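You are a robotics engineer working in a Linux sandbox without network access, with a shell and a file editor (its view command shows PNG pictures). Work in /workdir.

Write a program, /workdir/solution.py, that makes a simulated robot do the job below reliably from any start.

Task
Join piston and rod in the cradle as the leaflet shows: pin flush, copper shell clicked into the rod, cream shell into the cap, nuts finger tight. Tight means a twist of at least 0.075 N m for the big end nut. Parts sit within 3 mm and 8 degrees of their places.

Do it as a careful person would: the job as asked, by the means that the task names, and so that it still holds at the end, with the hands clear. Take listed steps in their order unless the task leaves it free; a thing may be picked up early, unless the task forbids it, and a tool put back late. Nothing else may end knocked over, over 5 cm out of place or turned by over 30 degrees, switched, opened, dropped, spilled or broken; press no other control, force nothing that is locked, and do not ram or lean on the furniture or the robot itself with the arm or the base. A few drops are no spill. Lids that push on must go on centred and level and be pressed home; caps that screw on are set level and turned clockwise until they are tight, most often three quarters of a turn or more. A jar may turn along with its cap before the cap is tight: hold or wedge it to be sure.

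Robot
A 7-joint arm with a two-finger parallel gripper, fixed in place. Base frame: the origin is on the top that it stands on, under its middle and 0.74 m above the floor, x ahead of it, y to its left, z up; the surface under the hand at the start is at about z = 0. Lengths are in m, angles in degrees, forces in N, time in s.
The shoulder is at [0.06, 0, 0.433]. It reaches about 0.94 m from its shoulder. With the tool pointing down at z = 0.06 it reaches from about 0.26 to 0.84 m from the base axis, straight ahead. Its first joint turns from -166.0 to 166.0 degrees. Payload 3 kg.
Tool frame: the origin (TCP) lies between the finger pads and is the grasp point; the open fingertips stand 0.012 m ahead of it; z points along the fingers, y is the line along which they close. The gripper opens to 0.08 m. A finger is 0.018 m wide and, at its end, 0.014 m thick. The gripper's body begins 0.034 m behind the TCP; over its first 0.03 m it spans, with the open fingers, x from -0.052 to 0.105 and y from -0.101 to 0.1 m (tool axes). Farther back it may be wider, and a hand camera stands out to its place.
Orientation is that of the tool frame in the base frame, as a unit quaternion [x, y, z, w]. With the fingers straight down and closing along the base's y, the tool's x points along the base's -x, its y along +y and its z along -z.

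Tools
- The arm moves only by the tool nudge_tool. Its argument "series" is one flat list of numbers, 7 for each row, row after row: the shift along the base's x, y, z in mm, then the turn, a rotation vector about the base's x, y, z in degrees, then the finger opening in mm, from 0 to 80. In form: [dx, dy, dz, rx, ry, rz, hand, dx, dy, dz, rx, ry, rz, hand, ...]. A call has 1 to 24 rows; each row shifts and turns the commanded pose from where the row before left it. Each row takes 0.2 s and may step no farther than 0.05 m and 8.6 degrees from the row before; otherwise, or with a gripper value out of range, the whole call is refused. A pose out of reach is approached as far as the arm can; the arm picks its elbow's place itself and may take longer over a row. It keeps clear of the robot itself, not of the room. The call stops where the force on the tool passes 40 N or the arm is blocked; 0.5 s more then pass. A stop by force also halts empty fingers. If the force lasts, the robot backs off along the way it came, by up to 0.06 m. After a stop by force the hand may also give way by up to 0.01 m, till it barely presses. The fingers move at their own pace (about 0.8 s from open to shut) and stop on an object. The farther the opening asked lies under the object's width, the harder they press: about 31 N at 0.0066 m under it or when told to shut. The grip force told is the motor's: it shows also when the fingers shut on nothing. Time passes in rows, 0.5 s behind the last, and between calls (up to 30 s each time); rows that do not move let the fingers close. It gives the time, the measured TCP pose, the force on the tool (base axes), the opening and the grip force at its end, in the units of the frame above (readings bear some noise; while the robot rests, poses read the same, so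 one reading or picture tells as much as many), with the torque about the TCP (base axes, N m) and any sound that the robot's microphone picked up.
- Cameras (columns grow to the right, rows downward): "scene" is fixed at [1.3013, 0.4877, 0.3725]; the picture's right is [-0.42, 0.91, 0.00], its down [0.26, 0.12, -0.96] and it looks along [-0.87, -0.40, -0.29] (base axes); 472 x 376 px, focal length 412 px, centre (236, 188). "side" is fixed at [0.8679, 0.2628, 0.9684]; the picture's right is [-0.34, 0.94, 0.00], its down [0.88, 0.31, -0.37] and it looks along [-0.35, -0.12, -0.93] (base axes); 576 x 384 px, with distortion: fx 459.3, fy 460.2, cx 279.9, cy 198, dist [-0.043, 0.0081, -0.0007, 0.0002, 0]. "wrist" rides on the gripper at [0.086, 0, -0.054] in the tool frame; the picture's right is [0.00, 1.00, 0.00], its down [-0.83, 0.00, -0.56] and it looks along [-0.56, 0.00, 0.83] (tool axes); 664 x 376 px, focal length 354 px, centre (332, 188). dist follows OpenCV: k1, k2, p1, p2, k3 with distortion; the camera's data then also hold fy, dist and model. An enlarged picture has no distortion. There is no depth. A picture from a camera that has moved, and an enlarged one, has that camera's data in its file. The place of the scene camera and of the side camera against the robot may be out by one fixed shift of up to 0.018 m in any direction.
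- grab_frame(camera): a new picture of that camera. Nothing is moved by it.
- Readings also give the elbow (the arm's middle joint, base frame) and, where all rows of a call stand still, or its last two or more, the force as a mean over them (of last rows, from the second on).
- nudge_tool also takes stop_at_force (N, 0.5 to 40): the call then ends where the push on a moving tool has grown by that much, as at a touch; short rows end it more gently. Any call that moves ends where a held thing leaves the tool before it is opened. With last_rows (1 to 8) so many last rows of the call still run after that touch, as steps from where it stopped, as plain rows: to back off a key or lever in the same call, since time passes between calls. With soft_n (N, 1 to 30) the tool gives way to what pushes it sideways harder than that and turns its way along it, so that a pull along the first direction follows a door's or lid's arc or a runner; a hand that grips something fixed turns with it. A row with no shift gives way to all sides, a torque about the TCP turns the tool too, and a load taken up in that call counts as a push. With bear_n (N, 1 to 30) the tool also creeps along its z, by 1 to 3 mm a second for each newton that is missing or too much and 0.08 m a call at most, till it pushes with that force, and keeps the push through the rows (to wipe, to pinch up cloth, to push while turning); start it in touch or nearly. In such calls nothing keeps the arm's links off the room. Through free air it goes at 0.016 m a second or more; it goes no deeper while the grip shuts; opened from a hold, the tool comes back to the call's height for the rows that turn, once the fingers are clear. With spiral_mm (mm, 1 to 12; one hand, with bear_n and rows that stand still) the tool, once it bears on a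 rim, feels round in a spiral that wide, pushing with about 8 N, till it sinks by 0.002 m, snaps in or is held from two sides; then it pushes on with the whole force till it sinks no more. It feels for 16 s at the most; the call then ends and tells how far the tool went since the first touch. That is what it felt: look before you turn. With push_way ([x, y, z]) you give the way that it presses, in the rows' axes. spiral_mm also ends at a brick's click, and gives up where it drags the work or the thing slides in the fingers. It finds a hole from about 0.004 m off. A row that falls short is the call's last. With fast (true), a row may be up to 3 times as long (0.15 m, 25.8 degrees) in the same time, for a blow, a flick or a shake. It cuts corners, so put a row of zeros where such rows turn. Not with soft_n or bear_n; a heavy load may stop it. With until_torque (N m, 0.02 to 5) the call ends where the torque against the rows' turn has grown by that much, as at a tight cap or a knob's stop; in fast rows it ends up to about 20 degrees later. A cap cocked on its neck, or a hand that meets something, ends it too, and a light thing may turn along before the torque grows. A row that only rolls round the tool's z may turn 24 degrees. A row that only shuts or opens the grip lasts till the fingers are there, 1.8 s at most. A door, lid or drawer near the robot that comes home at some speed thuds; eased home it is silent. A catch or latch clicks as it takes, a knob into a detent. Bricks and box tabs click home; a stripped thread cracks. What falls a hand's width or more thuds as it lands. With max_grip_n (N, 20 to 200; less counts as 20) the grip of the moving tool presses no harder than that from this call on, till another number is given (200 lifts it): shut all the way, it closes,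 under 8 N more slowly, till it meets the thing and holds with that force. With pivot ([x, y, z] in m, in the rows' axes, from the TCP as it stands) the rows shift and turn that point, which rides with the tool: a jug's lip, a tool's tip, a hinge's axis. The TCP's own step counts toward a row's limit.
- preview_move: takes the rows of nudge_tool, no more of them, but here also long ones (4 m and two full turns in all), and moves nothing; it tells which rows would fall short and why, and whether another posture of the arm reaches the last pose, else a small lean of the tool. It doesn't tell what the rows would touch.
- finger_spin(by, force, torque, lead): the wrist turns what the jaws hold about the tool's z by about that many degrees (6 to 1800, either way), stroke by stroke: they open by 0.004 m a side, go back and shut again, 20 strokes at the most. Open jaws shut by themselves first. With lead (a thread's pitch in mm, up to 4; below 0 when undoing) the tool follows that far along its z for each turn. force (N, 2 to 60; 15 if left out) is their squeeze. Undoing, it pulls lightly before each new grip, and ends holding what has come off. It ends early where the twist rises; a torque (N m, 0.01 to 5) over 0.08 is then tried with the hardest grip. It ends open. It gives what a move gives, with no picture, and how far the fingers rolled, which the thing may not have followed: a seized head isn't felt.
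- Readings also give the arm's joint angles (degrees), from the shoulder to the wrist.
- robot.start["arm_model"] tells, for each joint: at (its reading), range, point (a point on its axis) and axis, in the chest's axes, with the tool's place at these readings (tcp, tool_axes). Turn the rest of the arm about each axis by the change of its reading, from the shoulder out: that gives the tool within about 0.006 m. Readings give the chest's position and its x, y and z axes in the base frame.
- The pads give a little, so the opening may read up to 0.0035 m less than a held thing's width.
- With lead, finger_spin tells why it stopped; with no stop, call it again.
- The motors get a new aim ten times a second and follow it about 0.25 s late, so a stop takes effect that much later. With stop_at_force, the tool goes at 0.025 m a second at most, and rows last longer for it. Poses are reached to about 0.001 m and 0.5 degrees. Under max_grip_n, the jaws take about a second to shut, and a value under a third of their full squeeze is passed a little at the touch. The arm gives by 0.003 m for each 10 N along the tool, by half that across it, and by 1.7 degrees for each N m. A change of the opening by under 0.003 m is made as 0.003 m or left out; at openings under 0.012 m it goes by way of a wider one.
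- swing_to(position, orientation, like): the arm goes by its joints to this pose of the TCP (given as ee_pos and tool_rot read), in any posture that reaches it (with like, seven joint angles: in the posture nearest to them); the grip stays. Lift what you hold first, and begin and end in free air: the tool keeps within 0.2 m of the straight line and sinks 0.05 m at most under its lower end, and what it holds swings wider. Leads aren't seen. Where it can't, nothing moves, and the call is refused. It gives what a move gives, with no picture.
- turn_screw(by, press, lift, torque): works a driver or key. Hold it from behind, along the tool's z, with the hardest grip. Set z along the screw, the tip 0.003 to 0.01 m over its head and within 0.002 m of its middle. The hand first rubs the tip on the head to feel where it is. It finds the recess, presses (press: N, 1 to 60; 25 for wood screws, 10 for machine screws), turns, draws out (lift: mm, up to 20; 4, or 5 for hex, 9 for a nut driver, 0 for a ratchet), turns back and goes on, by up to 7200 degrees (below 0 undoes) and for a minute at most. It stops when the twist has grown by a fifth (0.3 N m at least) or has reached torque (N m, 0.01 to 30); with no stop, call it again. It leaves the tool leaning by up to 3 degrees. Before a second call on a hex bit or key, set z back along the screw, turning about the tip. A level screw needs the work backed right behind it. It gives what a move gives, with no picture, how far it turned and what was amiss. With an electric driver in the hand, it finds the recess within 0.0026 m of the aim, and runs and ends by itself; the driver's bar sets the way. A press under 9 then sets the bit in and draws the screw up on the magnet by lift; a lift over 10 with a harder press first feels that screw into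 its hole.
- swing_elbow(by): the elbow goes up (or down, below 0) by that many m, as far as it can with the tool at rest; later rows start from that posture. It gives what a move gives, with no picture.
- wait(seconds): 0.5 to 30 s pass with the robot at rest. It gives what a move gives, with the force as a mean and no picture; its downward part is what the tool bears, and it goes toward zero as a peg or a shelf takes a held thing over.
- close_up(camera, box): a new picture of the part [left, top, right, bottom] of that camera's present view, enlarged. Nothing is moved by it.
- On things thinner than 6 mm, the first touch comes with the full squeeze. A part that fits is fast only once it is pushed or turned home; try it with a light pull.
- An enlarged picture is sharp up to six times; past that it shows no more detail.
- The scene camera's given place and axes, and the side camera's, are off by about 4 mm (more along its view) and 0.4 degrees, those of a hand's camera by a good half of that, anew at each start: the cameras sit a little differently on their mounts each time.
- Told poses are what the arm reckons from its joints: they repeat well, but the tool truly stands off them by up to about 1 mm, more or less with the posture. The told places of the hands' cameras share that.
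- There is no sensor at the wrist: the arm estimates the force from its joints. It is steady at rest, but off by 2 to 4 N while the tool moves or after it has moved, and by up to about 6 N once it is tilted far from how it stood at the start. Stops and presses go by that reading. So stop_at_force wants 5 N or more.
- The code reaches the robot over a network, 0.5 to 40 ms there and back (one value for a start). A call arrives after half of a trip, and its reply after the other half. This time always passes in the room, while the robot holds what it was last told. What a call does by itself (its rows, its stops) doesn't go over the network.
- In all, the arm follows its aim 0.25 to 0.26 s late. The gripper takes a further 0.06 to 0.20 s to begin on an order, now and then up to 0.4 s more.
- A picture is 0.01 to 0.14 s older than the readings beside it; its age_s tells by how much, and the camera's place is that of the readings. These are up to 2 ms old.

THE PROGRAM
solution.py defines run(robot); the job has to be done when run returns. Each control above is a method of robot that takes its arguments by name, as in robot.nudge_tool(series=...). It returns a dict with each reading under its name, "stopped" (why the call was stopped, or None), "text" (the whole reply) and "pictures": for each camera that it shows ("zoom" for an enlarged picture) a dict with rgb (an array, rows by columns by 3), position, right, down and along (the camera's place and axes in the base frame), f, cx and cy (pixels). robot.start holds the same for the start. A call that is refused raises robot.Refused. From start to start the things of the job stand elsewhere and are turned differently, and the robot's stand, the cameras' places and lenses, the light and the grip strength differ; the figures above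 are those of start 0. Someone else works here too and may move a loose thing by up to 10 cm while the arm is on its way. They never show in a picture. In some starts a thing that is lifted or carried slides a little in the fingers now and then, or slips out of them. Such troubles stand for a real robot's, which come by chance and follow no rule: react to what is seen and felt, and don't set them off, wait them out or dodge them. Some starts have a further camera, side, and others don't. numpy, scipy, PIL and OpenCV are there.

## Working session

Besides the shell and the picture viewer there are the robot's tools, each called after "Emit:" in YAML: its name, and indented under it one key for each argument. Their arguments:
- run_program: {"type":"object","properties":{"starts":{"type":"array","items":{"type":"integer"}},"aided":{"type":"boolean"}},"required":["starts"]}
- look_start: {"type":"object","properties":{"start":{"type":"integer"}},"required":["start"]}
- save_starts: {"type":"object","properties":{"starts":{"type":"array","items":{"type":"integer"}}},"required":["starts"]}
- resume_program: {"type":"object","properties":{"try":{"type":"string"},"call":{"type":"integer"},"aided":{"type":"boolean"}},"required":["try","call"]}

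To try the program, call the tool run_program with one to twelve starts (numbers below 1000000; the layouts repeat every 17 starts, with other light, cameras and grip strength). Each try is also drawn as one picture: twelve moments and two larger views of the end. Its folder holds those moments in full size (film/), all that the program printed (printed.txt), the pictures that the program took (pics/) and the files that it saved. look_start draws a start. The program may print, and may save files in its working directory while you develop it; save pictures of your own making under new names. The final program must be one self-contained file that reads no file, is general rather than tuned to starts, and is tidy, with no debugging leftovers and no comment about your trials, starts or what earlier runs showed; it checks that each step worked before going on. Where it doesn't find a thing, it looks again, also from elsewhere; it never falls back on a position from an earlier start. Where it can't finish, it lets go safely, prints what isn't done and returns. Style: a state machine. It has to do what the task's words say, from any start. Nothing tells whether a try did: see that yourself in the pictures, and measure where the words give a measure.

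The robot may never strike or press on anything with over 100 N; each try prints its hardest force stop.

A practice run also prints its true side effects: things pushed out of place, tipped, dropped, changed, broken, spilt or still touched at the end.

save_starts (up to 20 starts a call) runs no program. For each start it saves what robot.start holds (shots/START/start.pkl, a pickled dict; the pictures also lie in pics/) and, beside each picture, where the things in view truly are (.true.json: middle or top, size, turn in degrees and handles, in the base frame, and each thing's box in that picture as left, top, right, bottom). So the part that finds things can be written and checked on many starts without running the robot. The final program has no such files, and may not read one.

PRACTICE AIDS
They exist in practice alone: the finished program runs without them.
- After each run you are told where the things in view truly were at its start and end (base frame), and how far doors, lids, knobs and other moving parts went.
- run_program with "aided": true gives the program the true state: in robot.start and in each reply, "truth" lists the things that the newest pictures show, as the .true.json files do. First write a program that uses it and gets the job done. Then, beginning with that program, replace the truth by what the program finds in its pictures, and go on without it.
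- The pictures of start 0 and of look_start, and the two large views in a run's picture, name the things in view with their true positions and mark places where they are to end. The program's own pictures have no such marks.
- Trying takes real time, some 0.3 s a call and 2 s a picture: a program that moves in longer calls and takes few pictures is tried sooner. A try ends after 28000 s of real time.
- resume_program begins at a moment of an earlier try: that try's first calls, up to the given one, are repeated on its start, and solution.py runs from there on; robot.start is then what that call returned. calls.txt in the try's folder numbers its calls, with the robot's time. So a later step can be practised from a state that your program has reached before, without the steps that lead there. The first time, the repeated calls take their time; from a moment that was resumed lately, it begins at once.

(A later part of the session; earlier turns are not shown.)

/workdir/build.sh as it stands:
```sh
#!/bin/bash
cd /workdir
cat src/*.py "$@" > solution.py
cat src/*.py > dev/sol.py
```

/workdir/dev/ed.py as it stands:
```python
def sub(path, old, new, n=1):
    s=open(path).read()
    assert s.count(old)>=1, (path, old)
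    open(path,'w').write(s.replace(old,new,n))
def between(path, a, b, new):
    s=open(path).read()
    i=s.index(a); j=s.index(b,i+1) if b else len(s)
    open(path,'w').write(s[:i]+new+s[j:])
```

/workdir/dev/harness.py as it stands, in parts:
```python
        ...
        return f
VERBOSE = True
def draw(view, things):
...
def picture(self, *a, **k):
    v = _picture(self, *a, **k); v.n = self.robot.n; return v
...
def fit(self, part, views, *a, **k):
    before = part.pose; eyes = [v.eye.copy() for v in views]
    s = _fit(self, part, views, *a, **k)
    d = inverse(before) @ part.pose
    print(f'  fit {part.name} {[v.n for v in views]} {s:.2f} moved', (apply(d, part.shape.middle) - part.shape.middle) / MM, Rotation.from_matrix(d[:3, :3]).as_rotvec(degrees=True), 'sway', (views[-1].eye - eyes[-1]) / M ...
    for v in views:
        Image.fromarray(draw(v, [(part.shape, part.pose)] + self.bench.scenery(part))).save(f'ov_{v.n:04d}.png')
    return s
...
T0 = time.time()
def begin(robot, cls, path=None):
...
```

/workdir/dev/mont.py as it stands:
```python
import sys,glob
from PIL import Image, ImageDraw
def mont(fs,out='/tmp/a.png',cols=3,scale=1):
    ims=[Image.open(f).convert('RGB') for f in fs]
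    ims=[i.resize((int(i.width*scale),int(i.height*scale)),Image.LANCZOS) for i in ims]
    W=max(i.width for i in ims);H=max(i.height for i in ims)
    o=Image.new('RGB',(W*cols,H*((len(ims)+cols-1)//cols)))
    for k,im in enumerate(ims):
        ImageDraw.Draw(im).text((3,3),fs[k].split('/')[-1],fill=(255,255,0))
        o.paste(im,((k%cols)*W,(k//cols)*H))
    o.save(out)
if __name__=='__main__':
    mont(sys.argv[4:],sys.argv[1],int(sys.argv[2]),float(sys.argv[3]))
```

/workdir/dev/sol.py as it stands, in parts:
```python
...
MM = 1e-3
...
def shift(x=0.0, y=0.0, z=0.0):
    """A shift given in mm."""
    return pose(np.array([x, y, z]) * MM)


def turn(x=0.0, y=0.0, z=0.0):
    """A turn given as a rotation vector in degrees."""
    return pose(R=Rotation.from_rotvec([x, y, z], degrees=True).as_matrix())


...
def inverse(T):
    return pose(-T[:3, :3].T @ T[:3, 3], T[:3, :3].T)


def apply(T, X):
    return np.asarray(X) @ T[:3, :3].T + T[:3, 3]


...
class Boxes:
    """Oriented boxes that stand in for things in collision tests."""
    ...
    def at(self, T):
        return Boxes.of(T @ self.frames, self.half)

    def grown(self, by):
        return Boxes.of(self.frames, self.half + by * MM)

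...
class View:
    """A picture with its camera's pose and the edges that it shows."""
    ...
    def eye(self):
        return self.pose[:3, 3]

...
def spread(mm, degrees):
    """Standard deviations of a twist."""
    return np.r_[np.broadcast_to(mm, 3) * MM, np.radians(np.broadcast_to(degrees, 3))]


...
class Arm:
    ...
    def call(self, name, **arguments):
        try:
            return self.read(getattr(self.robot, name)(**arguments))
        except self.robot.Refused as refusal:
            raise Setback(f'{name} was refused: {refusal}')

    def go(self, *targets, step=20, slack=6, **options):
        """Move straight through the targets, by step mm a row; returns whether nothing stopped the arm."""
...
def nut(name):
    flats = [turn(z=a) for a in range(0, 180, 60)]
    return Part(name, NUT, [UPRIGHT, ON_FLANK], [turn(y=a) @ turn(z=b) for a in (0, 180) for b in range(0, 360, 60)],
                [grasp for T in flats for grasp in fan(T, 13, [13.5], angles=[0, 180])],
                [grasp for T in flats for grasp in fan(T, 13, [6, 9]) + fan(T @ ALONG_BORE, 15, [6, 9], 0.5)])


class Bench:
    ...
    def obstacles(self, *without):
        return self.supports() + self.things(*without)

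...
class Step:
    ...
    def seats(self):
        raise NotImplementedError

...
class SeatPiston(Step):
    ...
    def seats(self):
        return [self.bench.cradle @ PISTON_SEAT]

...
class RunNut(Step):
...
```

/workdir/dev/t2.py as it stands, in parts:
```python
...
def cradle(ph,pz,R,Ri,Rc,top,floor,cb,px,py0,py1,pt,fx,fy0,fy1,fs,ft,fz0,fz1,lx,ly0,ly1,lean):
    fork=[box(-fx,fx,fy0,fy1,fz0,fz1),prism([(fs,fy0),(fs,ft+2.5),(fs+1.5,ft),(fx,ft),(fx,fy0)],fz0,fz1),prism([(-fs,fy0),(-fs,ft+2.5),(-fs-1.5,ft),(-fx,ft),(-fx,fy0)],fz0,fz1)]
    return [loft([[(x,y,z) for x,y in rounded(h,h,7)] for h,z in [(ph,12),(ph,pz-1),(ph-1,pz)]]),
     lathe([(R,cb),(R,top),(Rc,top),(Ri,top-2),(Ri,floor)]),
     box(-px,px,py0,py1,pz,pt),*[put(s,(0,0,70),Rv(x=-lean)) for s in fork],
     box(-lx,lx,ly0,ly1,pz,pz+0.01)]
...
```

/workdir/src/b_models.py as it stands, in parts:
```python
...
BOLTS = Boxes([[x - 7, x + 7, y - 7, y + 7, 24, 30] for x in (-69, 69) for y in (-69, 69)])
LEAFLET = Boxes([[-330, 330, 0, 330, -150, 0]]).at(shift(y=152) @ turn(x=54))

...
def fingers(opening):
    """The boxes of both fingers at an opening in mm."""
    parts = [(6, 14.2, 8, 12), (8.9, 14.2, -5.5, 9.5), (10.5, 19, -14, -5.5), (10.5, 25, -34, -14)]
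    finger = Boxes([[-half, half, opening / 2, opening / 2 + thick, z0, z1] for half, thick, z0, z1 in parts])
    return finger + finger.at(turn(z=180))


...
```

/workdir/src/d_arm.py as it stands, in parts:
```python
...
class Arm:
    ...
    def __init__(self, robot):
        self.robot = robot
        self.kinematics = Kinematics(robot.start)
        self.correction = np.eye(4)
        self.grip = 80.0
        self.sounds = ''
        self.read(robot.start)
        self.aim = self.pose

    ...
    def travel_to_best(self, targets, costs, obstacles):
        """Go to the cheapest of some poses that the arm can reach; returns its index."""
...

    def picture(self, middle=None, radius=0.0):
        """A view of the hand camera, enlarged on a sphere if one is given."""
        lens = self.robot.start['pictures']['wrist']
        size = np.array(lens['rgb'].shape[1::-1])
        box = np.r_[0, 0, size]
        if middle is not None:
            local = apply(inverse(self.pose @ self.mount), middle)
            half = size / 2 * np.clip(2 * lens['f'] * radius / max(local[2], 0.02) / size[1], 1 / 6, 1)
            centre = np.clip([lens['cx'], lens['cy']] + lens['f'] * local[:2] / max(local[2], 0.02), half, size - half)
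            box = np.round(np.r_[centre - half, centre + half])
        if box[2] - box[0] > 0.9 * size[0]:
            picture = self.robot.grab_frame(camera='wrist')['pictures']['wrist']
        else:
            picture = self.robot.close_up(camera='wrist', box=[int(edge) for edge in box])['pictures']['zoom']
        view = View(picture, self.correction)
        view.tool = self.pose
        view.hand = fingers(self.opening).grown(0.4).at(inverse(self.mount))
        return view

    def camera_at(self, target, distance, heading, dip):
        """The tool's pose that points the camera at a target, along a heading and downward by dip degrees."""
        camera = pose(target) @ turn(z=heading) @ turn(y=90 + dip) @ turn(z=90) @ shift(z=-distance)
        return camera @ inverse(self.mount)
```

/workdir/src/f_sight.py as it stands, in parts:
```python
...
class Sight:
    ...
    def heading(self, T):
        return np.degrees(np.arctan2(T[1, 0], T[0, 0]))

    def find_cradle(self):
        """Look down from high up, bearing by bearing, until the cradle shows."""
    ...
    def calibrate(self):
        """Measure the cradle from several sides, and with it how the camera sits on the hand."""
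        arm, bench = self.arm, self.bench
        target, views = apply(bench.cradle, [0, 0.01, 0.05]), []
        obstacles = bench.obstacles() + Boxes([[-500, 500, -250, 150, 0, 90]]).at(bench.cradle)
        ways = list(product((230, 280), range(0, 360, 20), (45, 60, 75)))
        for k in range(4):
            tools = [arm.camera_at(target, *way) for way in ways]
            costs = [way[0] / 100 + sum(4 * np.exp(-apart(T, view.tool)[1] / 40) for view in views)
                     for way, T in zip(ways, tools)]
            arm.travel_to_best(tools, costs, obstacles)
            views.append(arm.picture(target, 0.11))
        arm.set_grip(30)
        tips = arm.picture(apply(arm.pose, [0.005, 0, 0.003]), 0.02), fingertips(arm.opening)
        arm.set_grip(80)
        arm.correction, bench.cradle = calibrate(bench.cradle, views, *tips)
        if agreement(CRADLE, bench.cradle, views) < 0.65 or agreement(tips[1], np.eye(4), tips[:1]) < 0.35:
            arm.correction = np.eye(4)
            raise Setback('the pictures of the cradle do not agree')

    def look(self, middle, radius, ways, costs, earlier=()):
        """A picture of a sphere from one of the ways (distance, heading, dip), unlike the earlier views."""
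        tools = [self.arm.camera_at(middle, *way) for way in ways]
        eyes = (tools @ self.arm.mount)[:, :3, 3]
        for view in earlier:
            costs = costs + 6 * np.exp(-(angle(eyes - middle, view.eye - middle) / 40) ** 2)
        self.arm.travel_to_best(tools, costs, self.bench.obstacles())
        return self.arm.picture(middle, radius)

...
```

```bash
cd /workdir && grep -n -A22 "fit first nut" runs/019_start4/printed.txt | cut -c1-260 | head -24; grep -E "press|heard" runs/019_start4/printed.txt | cut -c1-200 | tail -4;  ls runs/019_start4/ | tr '\n' ' '; python3 dev/mont.py /tmp/m.png 3 0.8 $(ls runs/019_start4/ov_*.png | tail -9); tail -12 runs/019_start4/calls.txt
```

```text
98:  fit first nut [308] 0.88 moved [0.68 0.3  0.83] [-0.04 -1.48  0.23] sway [-0.06  0.03 -0.08]
99:  fit first nut [308, 310] 0.90 moved [-0.27  0.03 -0.33] [ 0.25  0.85 -0.48] sway [-0.04 -0.02  0.07]
100:  fit first nut [308, 310, 312] 0.90 moved [ 0.07 -0.02  0.02] [ 0.12 -0.46 -0.04] sway [ 0.05  0.09 -0.11]
101- #313 nudge_tool [0. 0. 0. 0. 0. 0.] g23  [515.1 418.3  75.3] F [0.1, 0.9, 0.2] T [-0.24, -0.17, -0.01] o22.4/0.0   
102- #314 nudge_tool [  0.53  -0.32 -13.6    0.     0.     0.  ] g23  [515.2 418.6  61.1] F [-0.9, -0.2, 0.1] T [-0.06, -0.12, 0.11] o22.4/0.1   
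103- #315 nudge_tool [  0.   0. -28.   0.   0.   0.] g23 {'stop_at_force': 7} [515.5 418.7  33.6] F [-0.1, 0.8, 1.1] T [-0.14, -0.09, 0.09] o22.4/0.1   
104- #316 nudge_tool [0. 0. 0. 0. 0. 0.] g0  [515.4 418.7  33.5] F [-0.2, 0.3, 1.5] T [-0.08, -0.07, 0.16] o12.1/37.7   
105- #317 nudge_tool [-0.    0.55 42.1   0.2   0.16 -0.06] g0  [515.4 418.3  76.4] F [-0.3, 0.7, -0.4] T [-0.13, -0.17, -0.01] o12.1/38.6   
106- #318 nudge_tool [ 0.   0.4 -0.9 -0.  -0.   0. ] g0  [514.8 419.   75.1] F [0.5, 0.0, -1.1] T [0.07, -0.11, 0.0] o12.1/38.2   
107- #321 nudge_tool [  2.08  -2.57 -30.72   0.08   0.24  -0.07] g0  [378.5 313.9 225.8] F [-0.7, 0.0, 0.8] T [-0.18, -0.12, 0.19] o12.1/38.3   
108:  fit first nut [322] 0.83 moved [-0.86  0.09 -0.94] [-0.02  0.31 -0.  ] sway [ 0.59  0.07 -0.17]
109- #323 nudge_tool [ 0.77 -0.35 -0.47 -0.06 -0.31  0.02] g0  [379.5 313.9 225.5] F [-1.6, 0.1, 0.4] T [-0.19, -0.35, 0.15] o12.1/38.1   
110- #324 nudge_tool [ 0.68 -0.74 -8.44  0.    0.    0.  ] g0 {'stop_at_force': 5} [380.  313.6 220.1] F [-0.6, 0.3, 1.0] T [-0.11, -0.03, 0.02] o12.1/38.0  stopped in row 1: FORCE's line, as far along as the tool got 
111-left 3.3370856547174785
112-== saved 324 t 451.5 real 232 cpu 26
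113-tool above seat [ 0.36 -0.47 -8.33] [-0.06 -0.17  0.01]
114:  fit first nut [325] 0.85 moved [-0.13 -0.03  0.68] [-0.23 -0.16 -0.54] sway [-0.15 -0.11  0.13]
115-nut [-0.2   0.52  7.97]
116- #326 finger_spin  {'by': 360, 'lead': 1.25, 'torque': 0.15} [379.2 313.  218.2] F [-0.1, -1.1, -0.7] T [0.06, 0.19, 0.07] o21.3/0.1   ['fingers rolled: 360.0', 'strokes: 3']
117-clock: 470.6
118-ee_pos: [0.3792, 0.313, 0.2182]
119-tool_rot: [0.135, 0.989, -0.038, 0.047]
120-force: [-0.1, -1.1, -0.7]
121-mean force: [-0.08, -1.05, -0.6]
press [1.69 0.43 8.14] [-3.7 -2.4 19. ] 
press [1.69 0.43 8.04] [-2.1 -1.1 19.3] 
 #244 nudge_tool [-0.31 -0.17 -2.    0.    0.    0.  ] g0  [618.3 329.1  37.7] F [-5.4, -2.3, 21.1] T [-0.1, 0.01, 0.1] o0.0/29.2   ['heard: snap']
press [0.99 0.13 7.14] [-5.6 -3.  22.9] heard: snap
calls.txt film film.png ov_0165.png ov_0170.png ov_0174.png ov_0177.png ov_0181.png ov_0186.png ov_0191.png ov_0203.png ov_0206.png ov_0209.png ov_0212.png ov_0217.png ov_0229.png ov_0234.png ov_0248.png ov_0250.png ov_0252.png ov_0254.png ov_0258.png ov_0275.png ov_0278.png ov_0283.png ov_0295.png ov_0302.png ov_0304.png ov_0308.png ov_0310.png ov_0312.png ov_0322.png ov_0325.png ov_0327.png ov_0329.png ov_0331.png pics printed.txt solution.py state_201.pkl state_250.pkl state_271.pkl state_304.pkl state_324.pkl 320 448.5 s swing_to
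321 449.4 s nudge_tool
322 449.4 s close_up
323 450.4 s nudge_tool
324 451.5 s nudge_tool
325 451.6 s close_up
326 470.6 s finger_spin
327 470.7 s close_up
328 496.6 s finger_spin
329 496.6 s close_up
330 524.9 s finger_spin
331 525.0 s close_up
```

View /tmp/m.png

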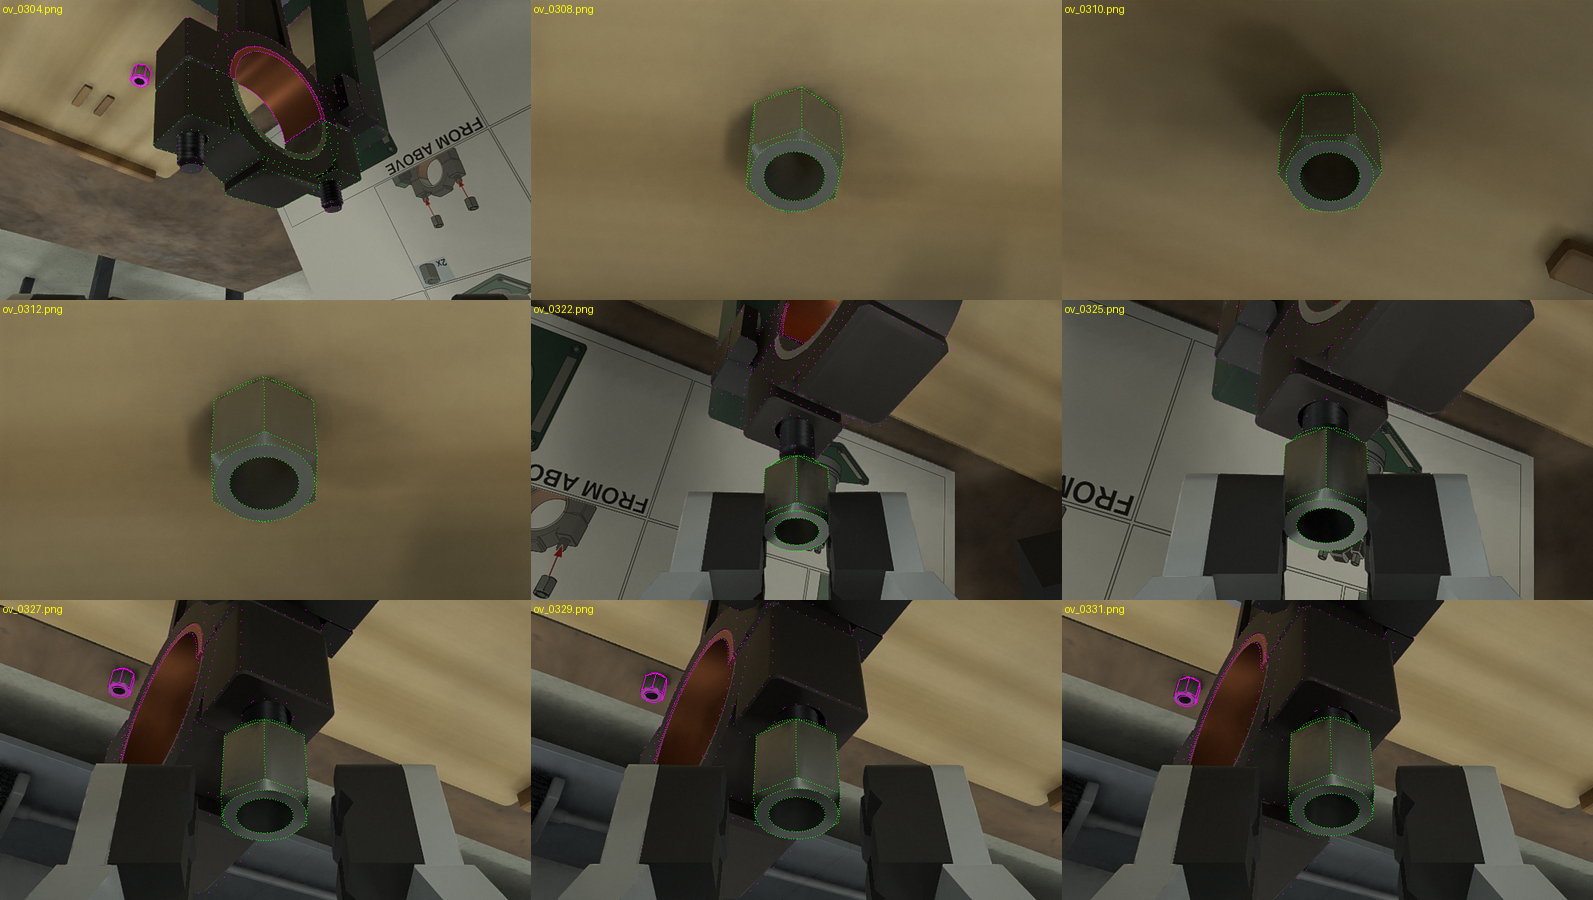

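```bash
cd /workdir
cat > dev/r3.py <<'E'
def run(robot):
    if abs(robot.start['clock'] - 525) > 1.5: return print('bad replay', robot.start['clock'])
    job = begin(robot, Dev, '019_start4/state_324.pkl')
    try:
        b = job.bench; arm = job.arm; arm.robot.n = 331; arm.aim = arm.pose; arm.grip = 21
        step = RunNut(job, b.nuts[0], 1); seat = step.seats()[0]; nut = step.part
        nut.pose = nut.pose @ shift(z=-4.5)
        def where(): 
            d = inverse(seat) @ arm.pose; print('tool', d[:3, 3] / MM, 'y heading', round(np.degrees(np.arctan2(d[1, 1], d[0, 1])), 1), 'q7', round(np.degrees(arm.q[6])))
        def see():
            v = arm.picture(seat[:3, 3], 0.025); job.sight.fit(nut, [v], spread([.5,.5,3], [1,1,15]), hosts=step.hosts); d = inverse(seat) @ nut.pose; print('nut', d[:3, 3] / MM, round(np.degrees(np.arctan2(d[1, 0], d[0, 0])), 1))
        where(); see()
        d = inverse(seat) @ arm.pose; h = np.degrees(np.arctan2(d[1, 1], d[0, 1]))
        mid = round(h / 180) * 180
        centre = (inverse(seat) @ nut.pose)[:3, 3] / MM
        def tool(a, z): return seat @ shift(centre[0], centre[1], z) @ turn(z=mid + a - 90) @ turn(y=180)
        z = centre[2]
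        for k in range(22):
            arm.grip = 21; arm.go(tool(30, z + 12.5)); where()
            r = arm.call('finger_spin', by=60, lead=1.25, torque=0.15); where(); arm.aim = arm.pose
            z = max(z - 1.25 / 6, 0)
            if k % 6 == 5: nut.pose = nut.pose @ shift(z=-1.25); see()
            if r['fingers rolled'] < 50 if 'fingers rolled' in r else False: print(r['text']); see()
            if k == 0: print(r.keys())
    except Exception:
        print(traceback.format_exc())
E
./build.sh dev/harness.py dev/r3.py
```

```text
(no output)
```

Emit:
resume_program:
  try: "019_start4"
  call: 331

```text
start 4: the program ran to its end; ended at 480 s after 0 calls; force stops 0; side effects: none; picture: runs/020_start4/film.png
truly, at the start (base frame, m): slipper piston middle [0.262, 0.134, 0.036], turned 45.0 degrees; forged rod middle [0.344, 0.068, 0.022], turned -52.0 degrees; bright piston pin middle [0.569, 0.449, 0.02], turned -42.0 degrees; big end cap middle [0.445, 0.419, 0.027], turned -160.0 degrees; copper rod shell middle [0.591, 0.276, 0.023], turned -63.0 degrees; cream cap shell middle [0.465, 0.108, 0.023], turned 58.0 degrees; big end nut middle [0.57, 0.155, 0.007], turned 156.0 degrees; big end nut middle [0.515, 0.418, 0.019], turned -18.0 degrees; piston cradle middle [0.414, 0.279, 0.089], turned 45.0 degrees; piston job board middle [0.428, 0.265, 0.012], turned 45.0 degrees
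truly, at the end (base frame, m): slipper piston middle [0.437, 0.266, 0.079], turned -35.0 degrees; forged rod middle [0.467, 0.217, 0.051], turned 141.0 degrees; bright piston pin middle [0.437, 0.266, 0.073], turned 118.0 degrees; big end cap middle [0.648, 0.376, 0.022], turned -102.0 degrees; copper rod shell middle [0.483, 0.192, 0.037], turned -39.0 degrees; cream cap shell middle [0.65, 0.379, 0.022], turned 151.0 degrees; big end nut middle [0.57, 0.155, 0.007], turned 156.0 degrees; big end nut middle [0.407, 0.291, 0.053], turned -141.0 degrees; piston cradle middle [0.414, 0.281, 0.089], turned 45.0 degrees; piston job board middle [0.428, 0.265, 0.012], turned 45.0 degrees; piston leaflet middle [0.227, 0.453, 0.133], turned 46.0 degrees
bad replay 479.8
```

```bash
cd /workdir && cat runs/020_start4/printed.txt | cut -c1-330 | grep -v nudge_tool | head -150
```

```text
bad replay 479.8
```

```bash
cd /workdir && paste <(sed -n 160,331p runs/020_start4/calls.txt) <(sed -n 160,331p runs/019_start4/calls.txt) | awk '{d=$2-$6; if (d-p>0.25||p-d>0.25) print $0, d; p=d}'; grep -E "^ #(25[89]|26.|27.) " runs/019_start4/printed.txt | cut -c1-150
```

```text
225 313.1 s swing_to	225 313.7 s swing_to -0.6
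232 318.7 s nudge_tool	232 319.3 s nudge_tool -0.6
245 330.2 s nudge_tool	245 331.5 s nudge_tool -1.3
266 366.7 s swing_to	266 368.9 s swing_to -2.2
267 368.1 s swing_to	267 369.7 s swing_to -1.6
270 371.4 s nudge_tool	270 372.4 s nudge_tool -1
287 397.9 s nudge_tool	287 399.3 s nudge_tool -1.4
297 409.7 s nudge_tool	297 411.6 s nudge_tool -1.9
298 415.8 s nudge_tool	298 412.5 s nudge_tool 3.3
299 417.6 s nudge_tool	299 413.6 s nudge_tool 4
316 447.3 s nudge_tool	316 443.6 s nudge_tool 3.7
326 475.1 s finger_spin	326 470.6 s finger_spin 4.5
328 477.4 s finger_spin	328 496.6 s finger_spin -19.2
330 479.8 s finger_spin	330 524.9 s finger_spin -45.1
 #259 nudge_tool [0. 0. 0. 0. 0. 0.] g80  [641.7 329.4  72.6] F [-0.9, 0.5, 0.2] T [0.14, -0.2, 0.09] o79.9/0.0   
 #260 nudge_tool [ -7.02  -0.28 -12.01   0.     0.     0.  ] g80  [634.8 328.3  60.8] F [-1.2, 0.5, -0.5] T [0.1, -0.25, -0.04] o79.9/0.0   
 #261 nudge_tool [-14.84  -0.01 -23.75   0.     0.     0.  ] g80 {'stop_at_force': 7} [620.3 328.7  37.2] F [-1.4, 0.9, 1.4] T [0.12, -0.21, 0.02] o79
 #262 nudge_tool [0. 0. 0. 0. 0. 0.] g0  [620.3 328.6  37.2] F [-1.5, 1.0, 1.7] T [0.08, -0.2, 0.04] o74.8/38.0   
 #263 nudge_tool [ 6.6  -0.03 39.99 -0.11 -0.09  0.01] g0  [626.2 328.3  76.8] F [-2.0, 0.6, -2.9] T [0.08, -0.28, -0.07] o74.8/37.6   
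 #268 nudge_tool [ -0.11   0.2  -31.8    0.09   0.03  -0.11] g0  [622.5 321.9  37.4] F [-3.0, 1.0, -0.4] T [-0.08, -0.41, -0.25] o74.8/38.6   
 #269 nudge_tool [ 0.   0.  -8.3  0.   0.   0. ] g0 {'stop_at_force': 5} [622.2 321.8  29.4] F [-2.1, 1.4, -0.1] T [-0.21, -0.34, -0.22] o74.8/38.0   
 #270 nudge_tool [0. 0. 0. 0. 0. 0.] g80  [622.2 321.9  29.4] F [-2.5, 1.7, 1.0] T [-0.2, -0.37, -0.21] o80.1/0.0   
 #271 nudge_tool [ 14.83 -25.81  26.72   0.     0.     0.  ] g80  [636.9 295.6  55.3] F [-2.5, 0.9, -0.5] T [0.16, -0.26, -0.17] o80.1/0.1   
```

View /workdir/runs/020_start4/film.png

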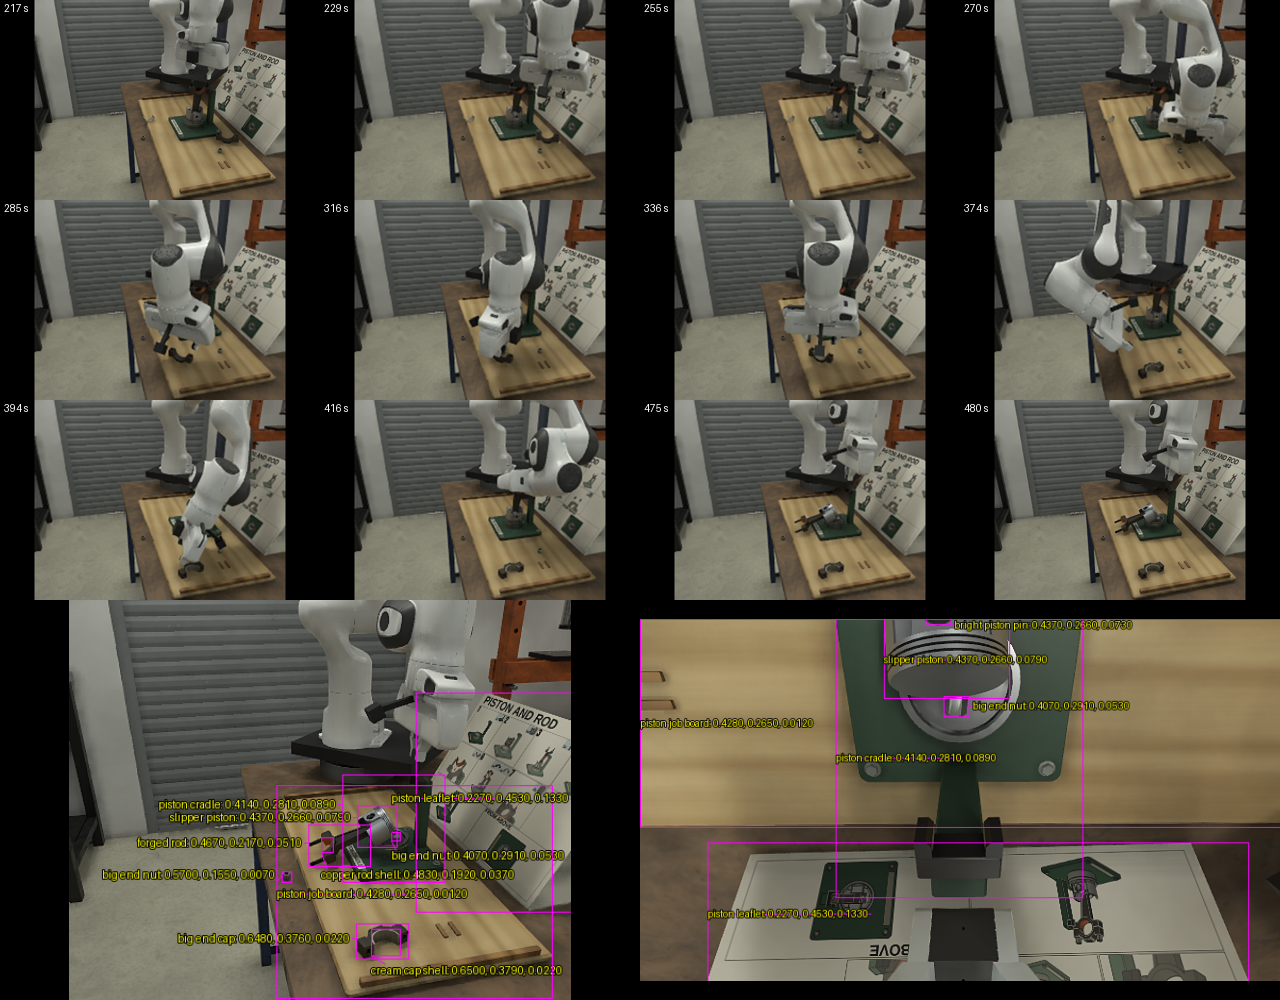

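```bash
cd /workdir
python3 - <<'E'
import sys; sys.path.insert(0,'dev')
from ed import *
between('src/d_arm.py','    def picture(self','    def camera_at','''    def enlarged(self, box):
        return self.robot.close_up(camera='wrist', box=[int(edge) for edge in box])['pictures']['zoom']

    def view(self, picture):
        view = View(picture, self.correction)
        view.tool = self.pose
        view.hand = fingers(self.opening).grown(0.4).at(inverse(self.mount))
        return view

    def picture(self, middle=None, radius=0.0):
        """A view of the hand camera, enlarged on a sphere if one is given."""
        lens, size = self.lens, np.array(self.lens['rgb'].shape[1::-1])
        if middle is not None:
            local = apply(inverse(self.pose @ self.mount), middle)
            half = size / 2 * max(2 * lens['f'] * radius / max(local[2], 0.02) / size[1], 1 / 6)
            if half[0] < 0.45 * size[0]:
                centre = [lens['cx'], lens['cy']] + lens['f'] * local[:2] / max(local[2], 0.02)
                centre = np.clip(centre, half, size - half)
                return self.view(self.enlarged(np.round(np.r_[centre - half, centre + half])))
        return self.view(self.robot.grab_frame(camera='wrist')['pictures']['wrist'])

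    def mosaic(self):
        """The camera's whole view, put together from its four enlarged quarters."""
        height, width = np.array(self.lens['rgb'].shape[:2]) // 2
        tiles = [[self.enlarged([x, y, x + width, y + height]) for x in (0, width)] for y in (0, height)]
        return self.view({**tiles[0][0], 'rgb': np.vstack([np.hstack([tile['rgb'] for tile in row]) for row in tiles])})

''')
sub('src/d_arm.py','''        self.correction = np.eye(4)
''','''        self.lens = robot.start['pictures']['wrist']
        self.correction = np.eye(4)
''')
sub('src/f_sight.py','''    def look(self''','''    def overview(self, x, y, heading=0, dip=90):
        """A fine picture of the bench round a place given in the cradle's frame."""
        arm, bench = self.arm, self.bench
        ways = list(product((290, 330, 380), (0, 180, 30, -30, 150, 210, 90, 270), (dip, dip - 10, dip - 20)))
        tools = [arm.camera_at(apply(bench.cradle, [x * MM, y * MM, 0]), far, self.heading(bench.cradle) + heading + a, down)
                 for far, a, down in ways]
        costs = [far / 30 + 4 * abs(np.sin(np.radians(a))) + (dip - down) / 8 for far, a, down in ways]
        arm.travel_to_best(tools, costs, bench.obstacles() + CLUTTER.at(bench.cradle))
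        return arm.mosaic()

    def look(self''')
sub('src/f_sight.py','Boxes([[-500, 500, -250, 150, 0, 90]]).at(bench.cradle)','CLUTTER.at(bench.cradle)')
sub('src/b_models.py','LEAFLET = ','''CLUTTER = Boxes([[-500, 500, -250, 150, 0, 90]])       # where parts that are not yet found may stand
LEAFLET = ''')
E
cat > dev/r5.py <<'E'
def run(robot):
    job = begin(robot, Dev)
    try:
        job.sight.find_cradle(); print(job.bench.cradle[:3, 3], job.sight.heading(job.bench.cradle), job.arm.reply['clock'])
        job.sight.calibrate(); print(job.bench.cradle[:3, 3] / MM, job.sight.heading(job.bench.cradle), job.arm.correction[:3, 3] / MM, Rotation.from_matrix(job.arm.correction[:3, :3]).as_rotvec(degrees=True))
        out = []
        for x, y in [(-210, -50), (30, -30), (270, -50)]:
            v = job.sight.overview(x, y)
            out.append(dict(rgb=v.rgb, position=v.told[:3, 3], right=v.told[:3, 0], down=v.told[:3, 1], along=v.told[:3, 2], f=v.f, cx=v.centre[0] + .5, cy=v.centre[1] + .5))
        pickle.dump(dict(views=out, corr=job.arm.correction, cradle=job.bench.cradle), open('survey.pkl', 'wb'))
        print('t', job.arm.reply['clock'], 'real', time.time() - T0)
    except Exception:
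        print(traceback.format_exc())
E
sed -i 's/^VERBOSE = True/VERBOSE = False/' dev/harness.py; ./build.sh dev/harness.py dev/r5.py
```

```text
(no output)
```

Emit:
run_program:
  starts: [0,1,2,3,4,5]

```text
start 0: the program ran to its end; ended at 36 s after 38 calls; force stops 0; side effects: none; picture: runs/021_start0/film.png
truly, at the start (base frame, m): slipper piston middle [0.349, 0.077, 0.036], turned -10.0 degrees; forged rod middle [0.379, -0.038, 0.022], turned -53.0 degrees; bright piston pin middle [0.604, 0.343, 0.02], turned -41.0 degrees; big end cap middle [0.53, 0.027, 0.027], turned 96.0 degrees; copper rod shell middle [0.49, 0.364, 0.023], turned -9.0 degrees; cream cap shell middle [0.545, 0.277, 0.023], turned -100.0 degrees; big end nut middle [0.648, 0.088, 0.007], turned -86.0 degrees; big end nut middle [0.757, 0.368, 0.007], turned -45.0 degrees; piston cradle middle [0.449, 0.173, 0.089], turned 45.0 degrees; piston job board middle [0.463, 0.159, 0.012], turned 45.0 degrees
truly, at the end (base frame, m): slipper piston middle [0.349, 0.077, 0.036], turned -10.0 degrees; forged rod middle [0.379, -0.038, 0.022], turned -53.0 degrees; bright piston pin middle [0.604, 0.343, 0.02], turned -41.0 degrees; big end cap middle [0.53, 0.027, 0.027], turned 96.0 degrees; copper rod shell middle [0.49, 0.364, 0.023], turned -9.0 degrees; cream cap shell middle [0.545, 0.277, 0.023], turned -100.0 degrees; big end nut middle [0.648, 0.088, 0.007], turned -86.0 degrees; big end nut middle [0.757, 0.368, 0.007], turned -45.0 degrees; piston cradle middle [0.449, 0.173, 0.089], turned 45.0 degrees; piston job board middle [0.463, 0.159, 0.012], turned 45.0 degrees; piston leaflet middle [0.296, 0.468, 0.133], turned 43.0 degrees
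[0.45 0.18 0.  ] 44.77641925996802 2.6
[449.56 173.88   0.14] 44.959915737970725 [-2.46  1.45 -2.54] [-0.06  0.04 -0.07]
t 36.1 real 33.461291790008545

start 1: the program ran to its end; ended at 37 s after 38 calls; force stops 0; side effects: none; picture: runs/021_start1/film.png
truly, at the start (base frame, m): slipper piston middle [0.181, 0.305, 0.036], turned -27.0 degrees; forged rod middle [0.273, 0.139, 0.022], turned -54.0 degrees; bright piston pin middle [0.499, 0.52, 0.02], turned -43.0 degrees; big end cap middle [0.457, 0.483, 0.027], turned 38.0 degrees; copper rod shell middle [0.562, 0.307, 0.011], turned 152.0 degrees; cream cap shell middle [0.426, 0.438, 0.023], turned 79.0 degrees; big end nut middle [0.489, 0.346, 0.019], turned 69.0 degrees; big end nut middle [0.715, 0.483, 0.007], turned -142.0 degrees; piston cradle middle [0.343, 0.35, 0.089], turned 45.0 degrees; piston job board middle [0.357, 0.336, 0.012], turned 45.0 degrees; piston leaflet middle [0.192, 0.617, 0.133], turned 56.0 degrees
truly, at the end (base frame, m): slipper piston middle [0.181, 0.305, 0.036], turned -27.0 degrees; forged rod middle [0.273, 0.139, 0.022], turned -54.0 degrees; bright piston pin middle [0.499, 0.52, 0.02], turned -43.0 degrees; big end cap middle [0.457, 0.483, 0.027], turned 38.0 degrees; copper rod shell middle [0.562, 0.307, 0.011], turned 152.0 degrees; cream cap shell middle [0.426, 0.438, 0.023], turned 79.0 degrees; big end nut middle [0.489, 0.346, 0.019], turned 69.0 degrees; big end nut middle [0.715, 0.483, 0.007], turned -142.0 degrees; piston cradle middle [0.343, 0.35, 0.089], turned 45.0 degrees; piston job board middle [0.357, 0.336, 0.012], turned 45.0 degrees; piston leaflet middle [0.192, 0.617, 0.133], turned 56.0 degrees
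[0.34 0.35 0.  ] 45.2562059315588 3.0
[342.54 349.51  -0.03] 45.13129118544141 [-0.55 -0.14 -0.85] [0.04 0.32 0.19]
t 36.9 real 33.76414489746094

start 2: the program ran to its end; ended at 37 s after 39 calls; force stops 0; side effects: none; picture: runs/021_start2/film.png
truly, at the start (base frame, m): slipper piston middle [0.314, 0.18, 0.036], turned 161.0 degrees; forged rod middle [0.379, 0.033, 0.022], turned -54.0 degrees; bright piston pin middle [0.604, 0.414, 0.02], turned -42.0 degrees; big end cap middle [0.546, 0.16, 0.027], turned 88.0 degrees; copper rod shell middle [0.525, 0.401, 0.023], turned -59.0 degrees; cream cap shell middle [0.625, 0.208, 0.023], turned -143.0 degrees; big end nut middle [0.633, 0.543, 0.007], turned 97.0 degrees; big end nut middle [0.601, 0.311, 0.019], turned -44.0 degrees; piston cradle middle [0.449, 0.244, 0.089], turned 45.0 degrees; piston job board middle [0.463, 0.23, 0.012], turned 45.0 degrees; piston leaflet middle [0.179, 0.432, 0.133], turned 38.0 degrees
truly, at the end (base frame, m): slipper piston middle [0.314, 0.18, 0.036], turned 161.0 degrees; forged rod middle [0.379, 0.033, 0.022], turned -54.0 degrees; bright piston pin middle [0.604, 0.414, 0.02], turned -42.0 degrees; big end cap middle [0.546, 0.16, 0.027], turned 88.0 degrees; copper rod shell middle [0.525, 0.401, 0.023], turned -59.0 degrees; cream cap shell middle [0.625, 0.208, 0.023], turned -143.0 degrees; big end nut middle [0.633, 0.543, 0.007], turned 97.0 degrees; big end nut middle [0.601, 0.311, 0.019], turned -44.0 degrees; piston cradle middle [0.449, 0.244, 0.089], turned 45.0 degrees; piston job board middle [0.463, 0.23, 0.012], turned 45.0 degrees
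[0.45 0.25 0.  ] 45.350753715115864 3.4
[449.28 244.35  -0.09] 45.24801162184232 [ 0.31  0.34 -0.94] [0.07 0.01 0.16]
t 36.5 real 32.25150728225708

start 3: the program ran to its end; ended at 36 s after 38 calls; force stops 0; side effects: none; picture: runs/021_start3/film.png
truly, at the start (base frame, m): slipper piston middle [0.219, 0.31, 0.036], turned 179.0 degrees; forged rod middle [0.345, 0.241, 0.022], turned -9.0 degrees; bright piston pin middle [0.235, 0.67, 0.02], turned 2.0 degrees; big end cap middle [0.434, 0.58, 0.017], turned -51.0 degrees; copper rod shell middle [0.149, 0.565, 0.023], turned 1.0 degrees; cream cap shell middle [0.349, 0.599, 0.023], turned 28.0 degrees; big end nut middle [0.217, 0.57, 0.019], turned 40.0 degrees; big end nut middle [0.435, 0.432, 0.007], turned 175.0 degrees; piston cradle middle [0.245, 0.44, 0.089], turned 90.0 degrees; piston job board middle [0.265, 0.44, 0.012], turned 90.0 degrees
truly, at the end (base frame, m): slipper piston middle [0.219, 0.31, 0.036], turned 179.0 degrees; forged rod middle [0.345, 0.241, 0.022], turned -9.0 degrees; bright piston pin middle [0.235, 0.67, 0.02], turned 2.0 degrees; big end cap middle [0.434, 0.58, 0.017], turned -51.0 degrees; copper rod shell middle [0.149, 0.565, 0.023], turned 1.0 degrees; cream cap shell middle [0.349, 0.599, 0.023], turned 28.0 degrees; big end nut middle [0.217, 0.57, 0.019], turned 40.0 degrees; big end nut middle [0.435, 0.432, 0.007], turned 175.0 degrees; piston cradle middle [0.245, 0.44, 0.089], turned 90.0 degrees; piston job board middle [0.265, 0.44, 0.012], turned 90.0 degrees; piston leaflet middle [-0.088, 0.463, 0.133], turned 95.0 degrees
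[0.24 0.44 0.  ] 90.0703179249593 3.4
[245.49 440.17   0.02] 90.11164451937141 [-1.03  0.42  2.19] [-0.04  0.13  0.03]
t 35.9 real 32.70918536186218

start 4: the program ran to its end; ended at 36 s after 37 calls; force stops 0; side effects: none; picture: runs/021_start4/film.png
truly, at the start (base frame, m): slipper piston middle [0.262, 0.134, 0.036], turned 45.0 degrees; forged rod middle [0.344, 0.068, 0.022], turned -52.0 degrees; bright piston pin middle [0.569, 0.449, 0.02], turned -42.0 degrees; big end cap middle [0.445, 0.419, 0.027], turned -160.0 degrees; copper rod shell middle [0.591, 0.276, 0.023], turned -63.0 degrees; cream cap shell middle [0.465, 0.108, 0.023], turned 58.0 degrees; big end nut middle [0.57, 0.155, 0.007], turned 156.0 degrees; big end nut middle [0.515, 0.418, 0.019], turned -18.0 degrees; piston cradle middle [0.414, 0.279, 0.089], turned 45.0 degrees; piston job board middle [0.428, 0.265, 0.012], turned 45.0 degrees
truly, at the end (base frame, m): slipper piston middle [0.262, 0.134, 0.036], turned 45.0 degrees; forged rod middle [0.344, 0.068, 0.022], turned -52.0 degrees; bright piston pin middle [0.569, 0.449, 0.02], turned -42.0 degrees; big end cap middle [0.445, 0.419, 0.027], turned -160.0 degrees; copper rod shell middle [0.591, 0.276, 0.023], turned -63.0 degrees; cream cap shell middle [0.465, 0.108, 0.023], turned 58.0 degrees; big end nut middle [0.57, 0.155, 0.007], turned 156.0 degrees; big end nut middle [0.515, 0.418, 0.019], turned -18.0 degrees; piston cradle middle [0.414, 0.279, 0.089], turned 45.0 degrees; piston job board middle [0.428, 0.265, 0.012], turned 45.0 degrees; piston leaflet middle [0.227, 0.453, 0.133], turned 46.0 degrees
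[0.42 0.28 0.  ] 44.920290903209484 2.6
[412.86 279.51   0.54] 44.954019243042545 [-0.85 -2.13  3.09] [0.15 0.02 0.01]
t 36.3 real 34.056570529937744

start 5: the program ran to its end; ended at 36 s after 37 calls; force stops 0; side effects: none; picture: runs/021_start5/film.png
truly, at the start (base frame, m): slipper piston middle [0.283, 0.06, 0.036], turned 4.0 degrees; forged rod middle [0.241, -0.095, 0.022], turned -99.0 degrees; bright piston pin middle [0.67, 0.015, 0.02], turned -88.0 degrees; big end cap middle [0.511, -0.122, 0.027], turned -46.0 degrees; copper rod shell middle [0.324, -0.187, 0.01], turned -85.0 degrees; cream cap shell middle [0.591, -0.175, 0.017], turned -153.0 degrees; big end nut middle [0.781, 0.124, 0.007], turned 92.0 degrees; big end nut middle [0.455, -0.196, 0.007], turned -152.0 degrees; piston cradle middle [0.44, 0.005, 0.089], turned 0.0 degrees; piston job board middle [0.44, -0.015, 0.012], turned 0.0 degrees; piston leaflet middle [0.347, 0.318, 0.133], turned -7.0 degrees
truly, at the end (base frame, m): slipper piston middle [0.283, 0.06, 0.036], turned 4.0 degrees; forged rod middle [0.241, -0.095, 0.022], turned -99.0 degrees; bright piston pin middle [0.67, 0.015, 0.02], turned -88.0 degrees; big end cap middle [0.511, -0.122, 0.027], turned -46.0 degrees; copper rod shell middle [0.324, -0.187, 0.01], turned -85.0 degrees; cream cap shell middle [0.591, -0.175, 0.017], turned -153.0 degrees; big end nut middle [0.781, 0.124, 0.007], turned 92.0 degrees; big end nut middle [0.455, -0.196, 0.007], turned -152.0 degrees; piston cradle middle [0.44, 0.005, 0.089], turned 0.0 degrees; piston job board middle [0.44, -0.015, 0.012], turned 0.0 degrees
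[0.44 0.01 0.  ] 0.17552316114684055 2.6
[440.41   4.51   0.11] -0.03009890638840152 [-0.5  -2.34  0.96] [ 0.03 -0.16  0.19]
t 35.7 real 33.5761022567749
```

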